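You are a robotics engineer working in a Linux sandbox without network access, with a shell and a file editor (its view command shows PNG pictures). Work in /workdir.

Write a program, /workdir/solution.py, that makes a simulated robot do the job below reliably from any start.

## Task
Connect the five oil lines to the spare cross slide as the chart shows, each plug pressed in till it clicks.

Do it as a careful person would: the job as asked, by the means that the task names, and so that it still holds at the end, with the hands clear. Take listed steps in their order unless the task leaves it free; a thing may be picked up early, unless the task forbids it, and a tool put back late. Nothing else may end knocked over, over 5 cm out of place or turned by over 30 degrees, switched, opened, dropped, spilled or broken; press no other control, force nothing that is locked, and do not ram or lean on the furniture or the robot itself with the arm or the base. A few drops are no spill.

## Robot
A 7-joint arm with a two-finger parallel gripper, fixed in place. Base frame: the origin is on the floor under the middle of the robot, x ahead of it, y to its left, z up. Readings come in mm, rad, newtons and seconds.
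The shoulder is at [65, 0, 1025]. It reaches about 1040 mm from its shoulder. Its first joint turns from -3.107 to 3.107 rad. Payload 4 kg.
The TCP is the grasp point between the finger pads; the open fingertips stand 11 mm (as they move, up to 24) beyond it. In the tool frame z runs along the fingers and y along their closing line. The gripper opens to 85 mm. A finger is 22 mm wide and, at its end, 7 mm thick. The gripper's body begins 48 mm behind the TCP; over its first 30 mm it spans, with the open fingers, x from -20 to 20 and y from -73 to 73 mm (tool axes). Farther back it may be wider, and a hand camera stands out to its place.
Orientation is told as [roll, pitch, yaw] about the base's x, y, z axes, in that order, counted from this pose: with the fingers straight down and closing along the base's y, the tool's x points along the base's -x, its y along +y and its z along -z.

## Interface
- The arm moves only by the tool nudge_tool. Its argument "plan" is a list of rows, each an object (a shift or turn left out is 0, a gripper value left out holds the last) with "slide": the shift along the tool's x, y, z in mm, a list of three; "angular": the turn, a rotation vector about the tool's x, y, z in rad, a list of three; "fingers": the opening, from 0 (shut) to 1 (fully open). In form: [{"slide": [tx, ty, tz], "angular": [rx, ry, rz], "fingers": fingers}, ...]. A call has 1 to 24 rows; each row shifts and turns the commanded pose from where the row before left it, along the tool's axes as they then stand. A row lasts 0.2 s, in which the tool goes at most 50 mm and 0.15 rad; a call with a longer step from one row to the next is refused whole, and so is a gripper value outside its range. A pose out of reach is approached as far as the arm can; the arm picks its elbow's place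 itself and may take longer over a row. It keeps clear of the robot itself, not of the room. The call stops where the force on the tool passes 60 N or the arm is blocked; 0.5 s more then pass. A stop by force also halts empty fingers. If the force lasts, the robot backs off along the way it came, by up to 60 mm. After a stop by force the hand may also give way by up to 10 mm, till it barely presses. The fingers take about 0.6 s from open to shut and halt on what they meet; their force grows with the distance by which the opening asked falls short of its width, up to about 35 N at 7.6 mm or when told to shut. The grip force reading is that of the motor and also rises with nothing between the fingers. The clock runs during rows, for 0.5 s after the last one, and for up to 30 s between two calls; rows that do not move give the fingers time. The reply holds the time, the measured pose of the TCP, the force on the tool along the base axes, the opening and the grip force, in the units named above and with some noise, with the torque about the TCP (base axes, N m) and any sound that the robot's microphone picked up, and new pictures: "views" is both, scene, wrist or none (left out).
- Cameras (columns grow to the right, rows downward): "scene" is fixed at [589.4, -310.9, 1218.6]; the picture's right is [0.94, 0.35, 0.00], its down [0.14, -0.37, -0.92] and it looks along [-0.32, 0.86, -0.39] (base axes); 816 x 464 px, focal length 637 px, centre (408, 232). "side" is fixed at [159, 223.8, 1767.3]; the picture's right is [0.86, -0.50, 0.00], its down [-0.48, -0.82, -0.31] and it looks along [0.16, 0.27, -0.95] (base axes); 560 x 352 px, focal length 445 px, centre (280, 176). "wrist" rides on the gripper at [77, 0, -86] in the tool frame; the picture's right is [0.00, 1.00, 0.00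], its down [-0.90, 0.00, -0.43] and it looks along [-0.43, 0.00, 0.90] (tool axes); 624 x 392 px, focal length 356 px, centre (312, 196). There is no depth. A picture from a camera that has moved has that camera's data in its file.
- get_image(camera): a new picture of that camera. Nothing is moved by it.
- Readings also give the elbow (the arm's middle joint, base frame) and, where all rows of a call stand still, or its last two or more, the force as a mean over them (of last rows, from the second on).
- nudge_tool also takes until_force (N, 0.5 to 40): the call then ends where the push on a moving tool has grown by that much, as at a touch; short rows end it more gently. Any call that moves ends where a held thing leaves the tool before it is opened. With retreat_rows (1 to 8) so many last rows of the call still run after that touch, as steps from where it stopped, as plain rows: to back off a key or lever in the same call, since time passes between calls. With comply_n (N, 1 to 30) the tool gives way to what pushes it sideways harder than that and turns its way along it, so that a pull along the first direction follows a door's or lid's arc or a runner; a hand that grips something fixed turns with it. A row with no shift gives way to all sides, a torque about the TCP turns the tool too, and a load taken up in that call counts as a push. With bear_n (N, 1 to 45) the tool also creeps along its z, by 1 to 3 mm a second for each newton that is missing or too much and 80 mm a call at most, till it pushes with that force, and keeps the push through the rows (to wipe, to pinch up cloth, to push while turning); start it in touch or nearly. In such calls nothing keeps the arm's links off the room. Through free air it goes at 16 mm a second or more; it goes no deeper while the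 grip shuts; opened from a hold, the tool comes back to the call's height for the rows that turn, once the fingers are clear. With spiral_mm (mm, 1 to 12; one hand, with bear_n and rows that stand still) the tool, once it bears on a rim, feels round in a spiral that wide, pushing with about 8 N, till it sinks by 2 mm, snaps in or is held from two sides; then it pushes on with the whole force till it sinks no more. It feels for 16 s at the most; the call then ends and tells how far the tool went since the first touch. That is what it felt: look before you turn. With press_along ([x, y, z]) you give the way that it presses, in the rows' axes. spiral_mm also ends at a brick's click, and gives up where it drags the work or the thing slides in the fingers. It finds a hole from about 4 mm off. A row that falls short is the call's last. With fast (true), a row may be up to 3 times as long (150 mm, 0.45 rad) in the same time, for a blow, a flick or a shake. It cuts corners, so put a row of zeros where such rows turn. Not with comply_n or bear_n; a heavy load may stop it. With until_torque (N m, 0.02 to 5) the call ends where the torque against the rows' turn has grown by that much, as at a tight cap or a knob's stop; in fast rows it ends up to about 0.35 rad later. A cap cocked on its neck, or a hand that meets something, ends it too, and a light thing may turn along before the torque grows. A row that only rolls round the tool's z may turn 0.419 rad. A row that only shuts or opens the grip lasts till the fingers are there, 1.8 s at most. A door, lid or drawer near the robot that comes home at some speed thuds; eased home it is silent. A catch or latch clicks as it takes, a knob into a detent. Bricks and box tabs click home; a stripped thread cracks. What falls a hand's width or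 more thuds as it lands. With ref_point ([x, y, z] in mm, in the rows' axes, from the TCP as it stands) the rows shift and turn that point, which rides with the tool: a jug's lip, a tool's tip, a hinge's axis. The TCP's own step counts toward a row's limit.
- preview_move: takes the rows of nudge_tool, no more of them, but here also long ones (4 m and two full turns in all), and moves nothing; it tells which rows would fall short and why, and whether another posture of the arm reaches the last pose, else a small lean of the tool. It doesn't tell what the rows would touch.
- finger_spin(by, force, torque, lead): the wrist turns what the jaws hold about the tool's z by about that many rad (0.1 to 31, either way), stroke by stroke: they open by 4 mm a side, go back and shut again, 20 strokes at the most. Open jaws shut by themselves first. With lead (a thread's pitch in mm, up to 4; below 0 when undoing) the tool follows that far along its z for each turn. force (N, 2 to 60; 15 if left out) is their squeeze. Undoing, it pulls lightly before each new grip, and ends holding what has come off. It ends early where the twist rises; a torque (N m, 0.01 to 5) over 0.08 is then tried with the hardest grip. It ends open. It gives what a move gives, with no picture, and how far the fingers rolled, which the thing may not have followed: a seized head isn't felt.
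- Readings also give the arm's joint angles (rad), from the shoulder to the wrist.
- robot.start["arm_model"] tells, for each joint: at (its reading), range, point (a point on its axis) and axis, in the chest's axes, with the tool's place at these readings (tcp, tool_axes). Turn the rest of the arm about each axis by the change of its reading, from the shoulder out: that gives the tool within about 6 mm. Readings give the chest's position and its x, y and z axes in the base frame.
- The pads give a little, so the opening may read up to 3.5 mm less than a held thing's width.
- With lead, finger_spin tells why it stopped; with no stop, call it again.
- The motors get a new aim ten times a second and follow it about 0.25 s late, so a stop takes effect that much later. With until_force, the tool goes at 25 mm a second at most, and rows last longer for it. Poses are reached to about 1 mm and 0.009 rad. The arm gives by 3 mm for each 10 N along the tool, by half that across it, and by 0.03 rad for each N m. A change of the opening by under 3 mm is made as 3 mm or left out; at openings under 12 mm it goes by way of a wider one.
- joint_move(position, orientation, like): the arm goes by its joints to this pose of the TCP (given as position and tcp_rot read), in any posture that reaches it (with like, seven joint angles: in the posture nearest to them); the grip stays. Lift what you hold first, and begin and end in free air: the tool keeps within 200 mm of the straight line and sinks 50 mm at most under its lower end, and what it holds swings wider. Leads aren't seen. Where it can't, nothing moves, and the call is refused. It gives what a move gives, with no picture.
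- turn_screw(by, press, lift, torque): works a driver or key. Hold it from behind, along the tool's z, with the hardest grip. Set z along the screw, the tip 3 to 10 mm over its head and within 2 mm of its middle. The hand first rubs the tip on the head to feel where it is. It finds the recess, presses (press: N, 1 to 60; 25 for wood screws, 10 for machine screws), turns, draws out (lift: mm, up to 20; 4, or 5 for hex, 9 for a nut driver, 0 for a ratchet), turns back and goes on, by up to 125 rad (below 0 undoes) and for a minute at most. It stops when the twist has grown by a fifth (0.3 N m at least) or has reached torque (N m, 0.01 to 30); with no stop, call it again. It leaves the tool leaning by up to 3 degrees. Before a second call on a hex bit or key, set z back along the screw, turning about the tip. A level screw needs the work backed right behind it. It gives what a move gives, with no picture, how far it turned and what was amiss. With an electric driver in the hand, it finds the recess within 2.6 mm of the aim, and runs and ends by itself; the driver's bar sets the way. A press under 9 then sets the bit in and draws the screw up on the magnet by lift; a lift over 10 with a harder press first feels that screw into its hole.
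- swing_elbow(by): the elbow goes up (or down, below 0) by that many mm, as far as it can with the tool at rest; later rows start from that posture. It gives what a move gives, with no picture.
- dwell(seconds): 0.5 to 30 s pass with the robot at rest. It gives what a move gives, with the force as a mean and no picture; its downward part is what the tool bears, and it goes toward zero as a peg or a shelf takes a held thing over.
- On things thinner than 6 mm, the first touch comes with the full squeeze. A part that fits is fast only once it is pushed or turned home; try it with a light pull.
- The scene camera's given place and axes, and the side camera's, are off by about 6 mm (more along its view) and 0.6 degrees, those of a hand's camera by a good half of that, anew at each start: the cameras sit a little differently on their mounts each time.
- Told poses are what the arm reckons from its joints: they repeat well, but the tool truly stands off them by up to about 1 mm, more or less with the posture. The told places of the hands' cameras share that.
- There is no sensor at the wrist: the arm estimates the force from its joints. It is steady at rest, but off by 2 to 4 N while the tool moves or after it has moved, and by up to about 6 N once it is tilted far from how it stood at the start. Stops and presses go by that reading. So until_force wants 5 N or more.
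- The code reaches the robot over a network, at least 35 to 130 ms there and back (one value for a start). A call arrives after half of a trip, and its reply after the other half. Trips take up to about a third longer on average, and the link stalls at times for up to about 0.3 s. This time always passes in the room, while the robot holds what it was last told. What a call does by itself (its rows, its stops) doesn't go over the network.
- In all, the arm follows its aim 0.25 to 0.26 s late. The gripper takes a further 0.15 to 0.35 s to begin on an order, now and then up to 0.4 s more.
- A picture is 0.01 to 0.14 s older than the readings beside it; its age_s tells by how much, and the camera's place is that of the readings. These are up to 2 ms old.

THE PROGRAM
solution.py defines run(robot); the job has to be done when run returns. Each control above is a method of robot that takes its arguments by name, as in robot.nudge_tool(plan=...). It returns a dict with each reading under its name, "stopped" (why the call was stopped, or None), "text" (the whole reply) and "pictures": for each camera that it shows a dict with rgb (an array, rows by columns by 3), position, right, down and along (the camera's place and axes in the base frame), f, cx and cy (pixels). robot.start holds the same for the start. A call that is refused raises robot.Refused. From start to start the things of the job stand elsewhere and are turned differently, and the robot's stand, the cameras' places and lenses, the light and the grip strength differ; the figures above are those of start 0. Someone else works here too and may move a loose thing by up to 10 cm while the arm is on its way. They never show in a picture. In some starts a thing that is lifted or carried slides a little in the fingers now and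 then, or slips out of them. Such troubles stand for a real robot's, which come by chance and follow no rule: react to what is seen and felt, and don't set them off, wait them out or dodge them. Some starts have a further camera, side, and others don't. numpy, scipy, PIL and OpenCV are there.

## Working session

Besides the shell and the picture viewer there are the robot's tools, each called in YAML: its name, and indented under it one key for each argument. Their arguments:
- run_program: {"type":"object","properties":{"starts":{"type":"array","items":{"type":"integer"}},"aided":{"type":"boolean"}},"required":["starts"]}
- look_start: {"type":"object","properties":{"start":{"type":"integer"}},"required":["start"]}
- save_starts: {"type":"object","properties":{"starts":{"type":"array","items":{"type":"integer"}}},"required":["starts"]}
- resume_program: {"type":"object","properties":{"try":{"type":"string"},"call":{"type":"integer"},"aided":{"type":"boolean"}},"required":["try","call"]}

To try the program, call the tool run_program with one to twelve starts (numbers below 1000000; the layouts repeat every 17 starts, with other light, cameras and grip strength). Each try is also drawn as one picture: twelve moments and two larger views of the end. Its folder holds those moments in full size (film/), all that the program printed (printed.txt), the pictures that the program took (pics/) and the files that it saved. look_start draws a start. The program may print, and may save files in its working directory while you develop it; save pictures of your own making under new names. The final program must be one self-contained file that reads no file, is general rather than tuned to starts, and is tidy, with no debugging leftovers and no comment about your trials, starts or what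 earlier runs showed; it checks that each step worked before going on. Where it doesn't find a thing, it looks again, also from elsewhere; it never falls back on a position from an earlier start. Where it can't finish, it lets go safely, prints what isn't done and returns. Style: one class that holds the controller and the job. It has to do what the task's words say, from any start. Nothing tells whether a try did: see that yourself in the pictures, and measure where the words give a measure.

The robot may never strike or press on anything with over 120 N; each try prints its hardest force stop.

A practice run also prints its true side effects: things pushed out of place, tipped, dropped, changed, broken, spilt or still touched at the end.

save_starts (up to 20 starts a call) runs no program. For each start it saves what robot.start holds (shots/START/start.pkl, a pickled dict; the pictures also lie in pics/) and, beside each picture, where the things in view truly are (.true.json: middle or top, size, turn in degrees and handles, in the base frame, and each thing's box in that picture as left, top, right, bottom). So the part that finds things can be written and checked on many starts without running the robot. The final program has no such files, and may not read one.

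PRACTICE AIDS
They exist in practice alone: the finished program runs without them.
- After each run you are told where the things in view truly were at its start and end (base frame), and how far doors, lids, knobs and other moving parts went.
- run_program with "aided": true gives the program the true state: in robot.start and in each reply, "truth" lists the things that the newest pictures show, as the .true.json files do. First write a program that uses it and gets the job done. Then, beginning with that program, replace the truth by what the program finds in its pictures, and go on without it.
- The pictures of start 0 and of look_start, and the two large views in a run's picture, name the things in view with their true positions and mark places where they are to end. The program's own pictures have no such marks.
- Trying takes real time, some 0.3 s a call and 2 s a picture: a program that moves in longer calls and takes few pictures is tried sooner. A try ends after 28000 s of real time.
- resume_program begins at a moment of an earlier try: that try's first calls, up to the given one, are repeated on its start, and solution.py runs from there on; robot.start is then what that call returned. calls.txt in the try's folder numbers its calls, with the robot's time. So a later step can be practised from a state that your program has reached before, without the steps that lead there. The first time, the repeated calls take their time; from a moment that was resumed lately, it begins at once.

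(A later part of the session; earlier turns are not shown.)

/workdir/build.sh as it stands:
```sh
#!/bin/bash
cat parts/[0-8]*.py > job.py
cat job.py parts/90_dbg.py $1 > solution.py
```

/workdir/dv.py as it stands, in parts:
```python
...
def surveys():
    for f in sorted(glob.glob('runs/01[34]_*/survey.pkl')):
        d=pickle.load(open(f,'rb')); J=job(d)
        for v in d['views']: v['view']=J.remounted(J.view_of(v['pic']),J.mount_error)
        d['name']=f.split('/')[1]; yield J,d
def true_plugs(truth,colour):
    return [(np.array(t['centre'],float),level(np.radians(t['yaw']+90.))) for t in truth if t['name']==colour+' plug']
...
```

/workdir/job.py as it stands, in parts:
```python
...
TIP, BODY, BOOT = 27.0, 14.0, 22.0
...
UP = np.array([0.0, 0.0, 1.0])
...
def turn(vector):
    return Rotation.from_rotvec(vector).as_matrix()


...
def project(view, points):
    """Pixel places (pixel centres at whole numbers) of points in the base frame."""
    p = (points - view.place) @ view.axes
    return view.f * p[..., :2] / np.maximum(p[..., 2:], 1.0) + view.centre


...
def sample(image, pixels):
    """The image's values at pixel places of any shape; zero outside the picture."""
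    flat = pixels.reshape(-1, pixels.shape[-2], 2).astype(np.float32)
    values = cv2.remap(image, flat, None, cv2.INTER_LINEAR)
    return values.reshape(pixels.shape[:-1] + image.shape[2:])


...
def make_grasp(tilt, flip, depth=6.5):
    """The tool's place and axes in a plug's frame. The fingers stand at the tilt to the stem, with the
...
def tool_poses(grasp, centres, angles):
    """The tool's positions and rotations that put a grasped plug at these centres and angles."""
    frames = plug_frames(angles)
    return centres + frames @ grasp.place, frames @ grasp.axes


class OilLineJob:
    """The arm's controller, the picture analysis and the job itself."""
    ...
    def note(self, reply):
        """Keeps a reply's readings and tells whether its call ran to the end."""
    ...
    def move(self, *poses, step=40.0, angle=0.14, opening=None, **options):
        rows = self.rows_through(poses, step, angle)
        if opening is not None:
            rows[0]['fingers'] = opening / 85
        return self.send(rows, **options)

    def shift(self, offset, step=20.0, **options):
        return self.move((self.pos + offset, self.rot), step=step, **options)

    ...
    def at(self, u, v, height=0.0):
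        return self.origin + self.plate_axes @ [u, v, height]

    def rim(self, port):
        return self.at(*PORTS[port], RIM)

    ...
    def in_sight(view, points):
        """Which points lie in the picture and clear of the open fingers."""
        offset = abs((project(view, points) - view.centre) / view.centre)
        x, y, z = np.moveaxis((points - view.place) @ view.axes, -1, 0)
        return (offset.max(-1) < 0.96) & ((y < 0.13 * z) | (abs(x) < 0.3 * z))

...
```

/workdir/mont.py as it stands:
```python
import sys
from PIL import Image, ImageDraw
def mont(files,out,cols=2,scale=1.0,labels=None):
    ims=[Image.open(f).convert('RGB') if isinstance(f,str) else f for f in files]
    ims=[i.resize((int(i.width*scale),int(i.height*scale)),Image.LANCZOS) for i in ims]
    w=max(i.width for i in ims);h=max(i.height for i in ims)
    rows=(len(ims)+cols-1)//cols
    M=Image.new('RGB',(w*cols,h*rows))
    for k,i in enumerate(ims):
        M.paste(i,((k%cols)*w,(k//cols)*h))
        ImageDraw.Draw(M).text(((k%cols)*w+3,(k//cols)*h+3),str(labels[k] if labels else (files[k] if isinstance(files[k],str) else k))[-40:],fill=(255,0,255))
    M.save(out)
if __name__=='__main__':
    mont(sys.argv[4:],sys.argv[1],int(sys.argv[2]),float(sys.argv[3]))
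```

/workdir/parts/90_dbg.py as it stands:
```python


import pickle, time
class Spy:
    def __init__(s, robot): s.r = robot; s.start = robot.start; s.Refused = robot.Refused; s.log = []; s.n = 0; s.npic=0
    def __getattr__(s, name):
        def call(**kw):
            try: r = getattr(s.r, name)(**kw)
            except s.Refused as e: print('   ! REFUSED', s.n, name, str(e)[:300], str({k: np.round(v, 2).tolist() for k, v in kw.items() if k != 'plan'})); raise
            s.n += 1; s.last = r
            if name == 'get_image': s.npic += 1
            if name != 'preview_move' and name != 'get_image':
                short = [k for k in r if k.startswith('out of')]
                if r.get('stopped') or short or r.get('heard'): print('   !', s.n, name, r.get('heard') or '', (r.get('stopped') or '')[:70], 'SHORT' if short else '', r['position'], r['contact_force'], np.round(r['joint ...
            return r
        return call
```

View /workdir/tmp/m1.png

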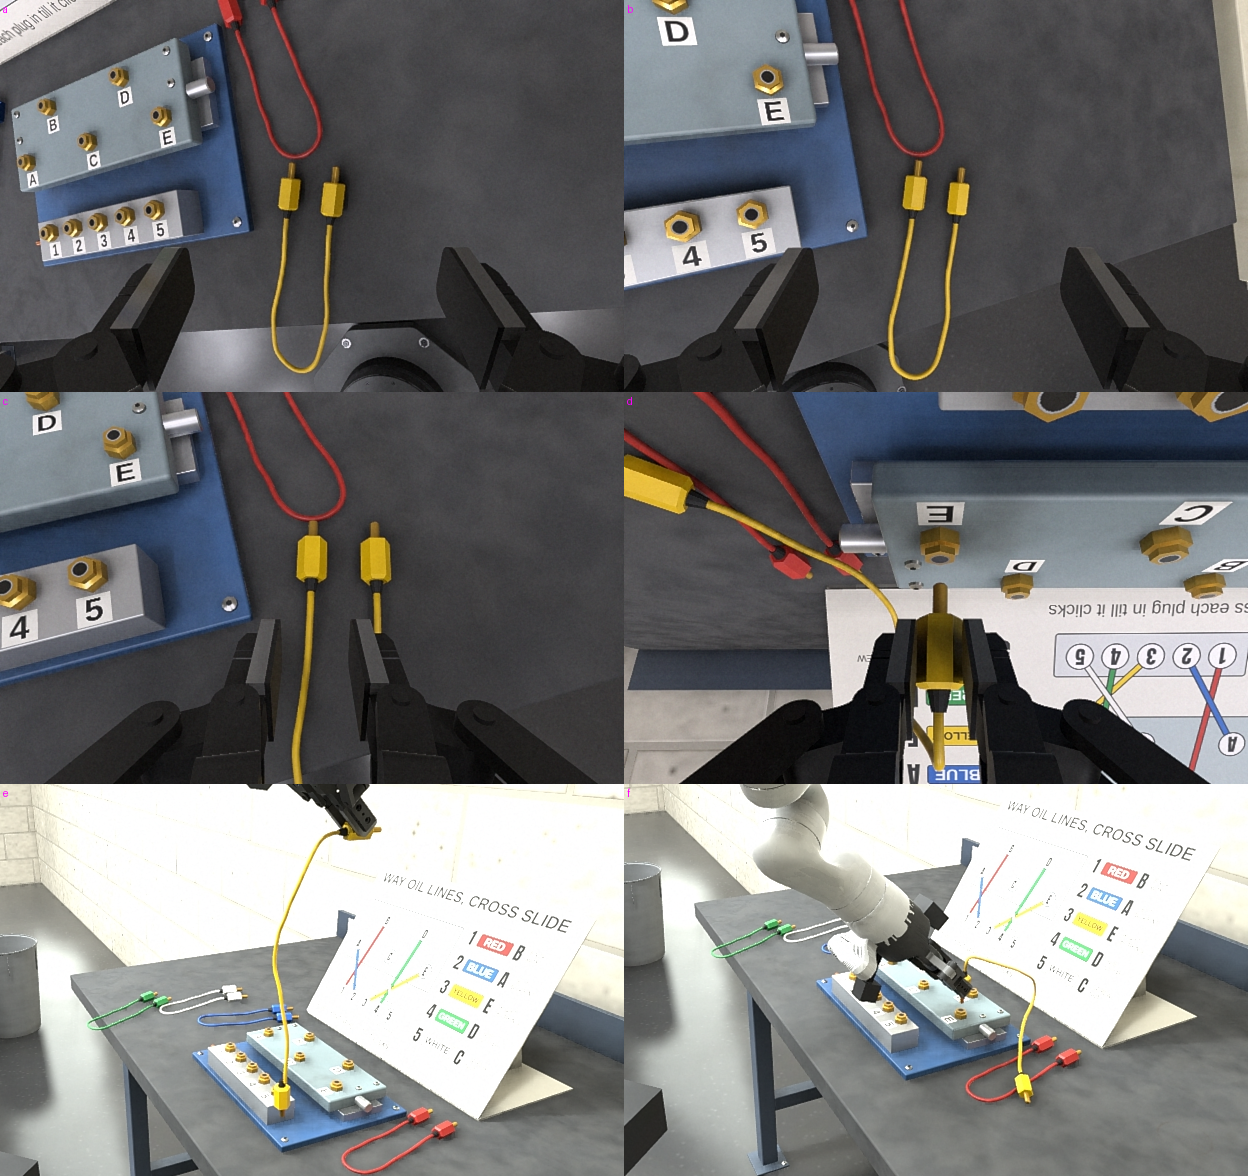

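```bash
cd /workdir && cat > t12.py <<'EOF'
from dv import *
for J,d in surveys():
    out=[]
    for v in d['views']:
        if v['tag'] not in('wide','blue'): continue
        V=v['view']; hsv=cv2.cvtColor(cv2.GaussianBlur(V.image,(0,0),.7),cv2.COLOR_RGB2HSV)
        P=np.array([c-2.5*s+a*s+6*UP for c,s in true_plugs(v['truth'],'blue') for a in(-6,0,6)])
        Q=np.array([J.at(u,w,10) for u,w in((-120,20),(-120,35),(-130,45),(-110,30),(-80,33),(-40,33),(-135,-20),(-135,155))])
        if len(P)==0: continue
        P=P[J.in_sight(V,P)]; Q=Q[J.in_sight(V,Q)]
        if len(P) and len(Q)>2:
            f=lambda X:np.median(sample(hsv,project(V,X)[None])[0],0)
            g=lambda X:np.median(sample(V.image,project(V,X)[None])[0],0)
            out.append(f"{f(P)} {f(Q)}")
    print(d['name'],' | '.join(out[:2]))
EOF
python3 t12.py
cat > e9.py <<'EOF'
def run(robot):
    S=Spy(robot); J=OilLineJob(S); np.set_printoptions(suppress=True,precision=1,linewidth=150)
    J.origin=np.array([363.,462.3,740.3]); J.plate_axes=turn(-np.pi/4*UP); J.note(robot.dwell(seconds=.5))
    g=make_grasp(np.radians(45),1,6.3); a=np.array([np.pi*1.25,np.pi/2,0]); off=np.array([2.2,2.2,0])
    pos,rot=tool_poses(g,J.rim('E')+(TIP+2.5)*UP+off,a); J.move((pos,rot),step=5.)
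    r=robot.nudge_tool(plan=[{}]*5,bear_n=30,spiral_mm=5,press_along=(-UP@J.rot).tolist()); J.note(r)
    print(r['text']); print(J.pos-pos, Rotation.from_matrix(J.rot@rot.T).as_rotvec()*57)
    r=robot.get_image(camera='wrist'); print([np.array(t['centre'])-J.rim('E') for t in r['truth'] if t['name']=='yellow plug'])
EOF
./build.sh e9.py
```

```text
013_start0 [217.93   0.69   0.74] [215.36   0.41   0.57]
013_start1 [219.     0.66   0.86] [216.64   0.11   0.7 ]
014_start19 
014_start20 [218.47   0.56   0.9 ] [214.8    0.36   0.68]
014_start22 [217.83   0.58   0.89] [214.27   0.42   0.67] | [218.33   0.54   0.91] [214.8    0.37   0.66]
014_start24 [218.77   0.56   0.98] [214.83   0.38   0.74]
014_start26 [219.11   0.59   1.04] [216.77   0.31   0.8 ] | [218.11   0.68   0.81] [216.31   0.45   0.48]
014_start28 
014_start30 [217.82   0.68   0.77] [216.32   0.35   0.65]
014_start32 [218.75   0.66   0.85] [216.86   0.32   0.7 ] | [219.56   0.67   0.6 ] [216.03   0.46   0.48]
014_start33 [218.86   0.65   0.75] [216.23   0.26   0.56] | [219.51   0.62   0.69] [217.37   0.3    0.51]
```

resume_program:
  try: "runs/018_start0"
  call: 68
  aided: true

```text
start 0: the program ran to its end; ended at 110 s after 4 calls; force stops 0; side effects: ol yellow line is still touched; picture: runs/019_start0/film.png
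truly, at the start (base frame, mm): red oil line middle [562.0, 384.0, 743.0]; red plug middle [600.0, 473.0, 748.0], turned -35.0 degrees; red plug middle [633.0, 450.0, 748.0], turned -35.0 degrees; blue oil line middle [251.0, 707.0, 743.0]; blue plug middle [325.0, 769.0, 748.0], turned -62.0 degrees; blue plug middle [344.0, 734.0, 748.0], turned -62.0 degrees; yellow oil line middle [421.0, 263.0, 743.0]; yellow plug middle [495.0, 325.0, 748.0], turned -62.0 degrees; yellow plug middle [513.0, 290.0, 748.0], turned -62.0 degrees; green oil line middle [44.0, 646.0, 743.0]; green plug middle [61.0, 742.0, 748.0], turned -22.0 degrees; green plug middle [98.0, 727.0, 748.0], turned -22.0 degrees; white oil line middle [149.0, 749.0, 743.0]; white plug middle [204.0, 832.0, 748.0], turned -57.0 degrees; white plug middle [226.0, 798.0, 748.0], turned -57.0 degrees
truly, at the end (base frame, mm): red oil line middle [562.0, 384.0, 743.0]; red plug middle [600.0, 473.0, 748.0], turned -35.0 degrees; red plug middle [633.0, 450.0, 748.0], turned -35.0 degrees; blue oil line middle [251.0, 707.0, 743.0]; blue plug middle [325.0, 769.0, 748.0], turned -62.0 degrees; blue plug middle [344.0, 734.0, 748.0], turned -62.0 degrees; yellow oil line middle [553.0, 466.0, 796.0]; yellow plug middle [487.0, 452.0, 801.0], turned 163.0 degrees; yellow plug middle [584.0, 360.0, 750.0], turned 148.0 degrees; green oil line middle [44.0, 646.0, 743.0]; green plug middle [61.0, 742.0, 748.0], turned -22.0 degrees; green plug middle [98.0, 727.0, 748.0], turned -22.0 degrees; white oil line middle [149.0, 749.0, 743.0]; white plug middle [204.0, 832.0, 748.0], turned -57.0 degrees; white plug middle [226.0, 798.0, 748.0], turned -57.0 degrees; oil line chart middle [590.0, 713.0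, 873.0], turned -44.0 degrees
clock: 110.0
position: [473.3, 437.2, 812.9]
tcp_rot: [-0.007, -0.922, 0.801]
contact_force: [1.0, 0.2, 0.1]
mean force: [-1.82, -1.39, 9.37]
wrist_torque: [0.41, 0.0, 0.35]
opening: 18.5
grip_force: 34.5
joint angles: [0.34, 0.99, -0.698, 2.15, 2.733, 0.908, 0.744]
elbow: [390.9, 110.1, 1260.1]
joints allow a turn about the tool's z of: [5.411, -2.967]
the tool went since the first touch: [-2.5, -3.4, -17.3]
chest position: [0.1, 0.1, 1024.9]
chest axes: [[1.0, 0.0, 0.0], [0.0, 1.0, 0.0], [0.0, 0.0, 1.0]]
heard: snap
stopped in row 5: it sank and bears again, or is held from two sides; the commanded pose is now the measured one
[ -2.4  -3.5 -18.4] [ 5.4 -5.6  0.6]
[array([ 0.3,  0.3, 11.7]), array([ 97.3, -91.7, -39.3])]
```

```bash
cd /workdir && cat > e9.py <<'EOF'
def run(robot):
    S=Spy(robot); J=OilLineJob(S); np.set_printoptions(suppress=True,precision=1,linewidth=150)
    J.origin=np.array([363.,462.3,740.3]); J.plate_axes=turn(-np.pi/4*UP); J.note(robot.dwell(seconds=.5))
    g=make_grasp(np.radians(45),1,6.3); a=np.array([np.pi*1.25,np.pi/2,0])
    def tr():
        r=robot.get_image(camera='scene'); return [(np.array(t['centre'])-J.rim('E')) for t in r['truth'] if t['name']=='yellow plug'][0]
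    for du,dv in ((0,0),(0,3),(0,-3),(3,0),(-2.5,-2.5),(-4,2),(1,-5)):
        pos,rot=tool_poses(g,J.rim('E')+(TIP+2.5)*UP+J.plate_axes@[du,dv,0],a); J.move((pos,rot),step=5.); t=J.reply['clock']; f=J.force
        r=robot.nudge_tool(plan=[{}]*5,bear_n=10,spiral_mm=5,press_along=(-UP@J.rot).tolist()); J.note(r)
        print(du,dv,f,'->',(J.pos-pos)@J.plate_axes, Rotation.from_matrix(J.rot@rot.T).as_rotvec()@J.plate_axes*57,round(J.reply['clock']-t,1),J.force,r['stopped'][:50],r.get('heard'),tr())
        if r.get('heard'): break
        J.shift(UP*(pos[2]-J.pos[2]),step=5.)
EOF
./build.sh e9.py
```

```text
(no output)
```

resume_program:
  try: "runs/018_start0"
  call: 68
  aided: true

```text
start 0: the program crashed; ended at 121 s after 3 calls; force stops 0; side effects: ol yellow line is still touched; picture: runs/020_start0/film.png
truly, at the start (base frame, mm): red oil line middle [562.0, 384.0, 743.0]; red plug middle [600.0, 473.0, 748.0], turned -35.0 degrees; red plug middle [633.0, 450.0, 748.0], turned -35.0 degrees; blue oil line middle [251.0, 707.0, 743.0]; blue plug middle [325.0, 769.0, 748.0], turned -62.0 degrees; blue plug middle [344.0, 734.0, 748.0], turned -62.0 degrees; yellow oil line middle [421.0, 263.0, 743.0]; yellow plug middle [495.0, 325.0, 748.0], turned -62.0 degrees; yellow plug middle [513.0, 290.0, 748.0], turned -62.0 degrees; green oil line middle [44.0, 646.0, 743.0]; green plug middle [61.0, 742.0, 748.0], turned -22.0 degrees; green plug middle [98.0, 727.0, 748.0], turned -22.0 degrees; white oil line middle [149.0, 749.0, 743.0]; white plug middle [204.0, 832.0, 748.0], turned -57.0 degrees; white plug middle [226.0, 798.0, 748.0], turned -57.0 degrees
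truly, at the end (base frame, mm): red oil line middle [562.0, 384.0, 743.0]; red plug middle [600.0, 473.0, 748.0], turned -35.0 degrees; red plug middle [633.0, 450.0, 748.0], turned -35.0 degrees; blue oil line middle [251.0, 707.0, 743.0]; blue plug middle [325.0, 769.0, 748.0], turned -62.0 degrees; blue plug middle [344.0, 734.0, 748.0], turned -62.0 degrees; yellow oil line middle [551.0, 466.0, 799.0]; yellow plug middle [487.0, 451.0, 805.0], turned 168.0 degrees; yellow plug middle [584.0, 360.0, 750.0], turned 148.0 degrees; green oil line middle [44.0, 646.0, 743.0]; green plug middle [61.0, 742.0, 748.0], turned -22.0 degrees; green plug middle [98.0, 727.0, 748.0], turned -22.0 degrees; white oil line middle [149.0, 749.0, 743.0]; white plug middle [204.0, 832.0, 748.0], turned -57.0 degrees; white plug middle [226.0, 798.0, 748.0], turned -57.0 degrees; oil line chart middle [590.0, 713.0, 873.0], turned -44.0 degrees
Traceback (most recent call last):
  File "solution.py", line 855, in run
    print(du,dv,f,'->',(J.pos-pos)@J.plate_axes, Rotation.from_matrix(J.rot@rot.T).as_rotvec()@J.plate_axes*57,round(J.reply['clock']-t,1),J.force,r['stopped'][:50],r.get('heard'),tr())
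                                                                                                                                                   ~~~~~~~~~~~~^^^^^
TypeError: 'NoneType' object is not subscriptable
```

```bash
cd /workdir && sed -i "s/r\['stopped'\]\[:50\]/r['text'].split('chest axes')[1][56:150].replace('\\\\n','|')/" e9.py && ./build.sh e9.py
```

```text
(no output)
```

resume_program:
  try: "runs/018_start0"
  call: 68
  aided: true

```text
start 0: the program ran to its end; ended at 175 s after 29 calls; force stops 0; side effects: ol yellow line is still touched; picture: runs/021_start0/film.png
truly, at the start (base frame, mm): red oil line middle [562.0, 384.0, 743.0]; red plug middle [600.0, 473.0, 748.0], turned -35.0 degrees; red plug middle [633.0, 450.0, 748.0], turned -35.0 degrees; blue oil line middle [251.0, 707.0, 743.0]; blue plug middle [325.0, 769.0, 748.0], turned -62.0 degrees; blue plug middle [344.0, 734.0, 748.0], turned -62.0 degrees; yellow oil line middle [421.0, 263.0, 743.0]; yellow plug middle [495.0, 325.0, 748.0], turned -62.0 degrees; yellow plug middle [513.0, 290.0, 748.0], turned -62.0 degrees; green oil line middle [44.0, 646.0, 743.0]; green plug middle [61.0, 742.0, 748.0], turned -22.0 degrees; green plug middle [98.0, 727.0, 748.0], turned -22.0 degrees; white oil line middle [149.0, 749.0, 743.0]; white plug middle [204.0, 832.0, 748.0], turned -57.0 degrees; white plug middle [226.0, 798.0, 748.0], turned -57.0 degrees
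truly, at the end (base frame, mm): red oil line middle [562.0, 384.0, 743.0]; red plug middle [600.0, 473.0, 748.0], turned -35.0 degrees; red plug middle [633.0, 450.0, 748.0], turned -35.0 degrees; blue oil line middle [251.0, 707.0, 743.0]; blue plug middle [325.0, 769.0, 748.0], turned -62.0 degrees; blue plug middle [344.0, 734.0, 748.0], turned -62.0 degrees; yellow oil line middle [553.0, 464.0, 807.0]; yellow plug middle [488.0, 451.0, 817.0], turned 163.0 degrees; yellow plug middle [585.0, 360.0, 750.0], turned 148.0 degrees; green oil line middle [44.0, 646.0, 743.0]; green plug middle [61.0, 742.0, 748.0], turned -22.0 degrees; green plug middle [98.0, 727.0, 748.0], turned -22.0 degrees; white oil line middle [149.0, 749.0, 743.0]; white plug middle [204.0, 832.0, 748.0], turned -57.0 degrees; white plug middle [226.0, 798.0, 748.0], turned -57.0 degrees; oil line chart middle [590.0, 713.0, 873.0], turned -44.0 degrees
0 0 [ 0.1  0.4 -0.8] -> [  1.8  -1.3 -10.6] [ 1.1 -0.6  3.5] 17.4 [ 1.  -0.6  7.2] 0002, 1.0]] None [ 0.3 -0.7 15.7]
0 3 [ 1.   0.3 -2.2] -> [ 0.8 -5.3 -9.4] [ 1.5 -0.1  0.6] 5.8 [1.2 1.6 0.4] opped in row 5: it sank and bears again, or is held from two sides; the commanded pose is now  None [-0.7 -0.7 17.7]
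0 -3 [ 0.7  0.4 -0.7] -> [ 0.7  0.3 -9.1] [ 1.7  0.4 -0.3] 7.4 [1.3 1.8 0.6] opped in row 5: it sank and bears again, or is held from two sides; the commanded pose is now  None [-0.7 -0.7 17.7]
3 0 [ 0.2  0.2 -1.7] -> [-3.8 -2.8 -7.1] [ 1.  -0.6 -0.6] 5.9 [-0.1 -0.5 -0.2] opped in row 5: it sank and bears again, or is held from two sides; the commanded pose is now  None [-1.7 -0.7 20.7]
-2.5 -2.5 [ 0.9  0.3 -1.4] -> [ 1.9 -1.2 -8.1] [ 2.7 -0.5 -0.3] 5.5 [ 1.2  0.4 -1.1] opped in row 5: it sank and bears again, or is held from two sides; the commanded pose is now  None [-1.7 -0.7 19.7]
-4 2 [ 1.1  0.9 -0.9] -> [ 3.4 -4.6 -9.7] [ 1.8 -0.6 -1.1] 6.3 [ 1.2  1.4 -0.8] opped in row 5: it sank and bears again, or is held from two sides; the commanded pose is now  None [-0.7 -0.7 17.7]
1 -5 [ 0.4  0.5 -1.6] -> [  0.7   3.5 -10.7] [1.5 0.5 1.8] 7.1 [-0.5  1.6 -0.8] opped in row 5: it sank and bears again, or is held from two sides; the commanded pose is now  None [ 0.3 -0.7 17.7]
```

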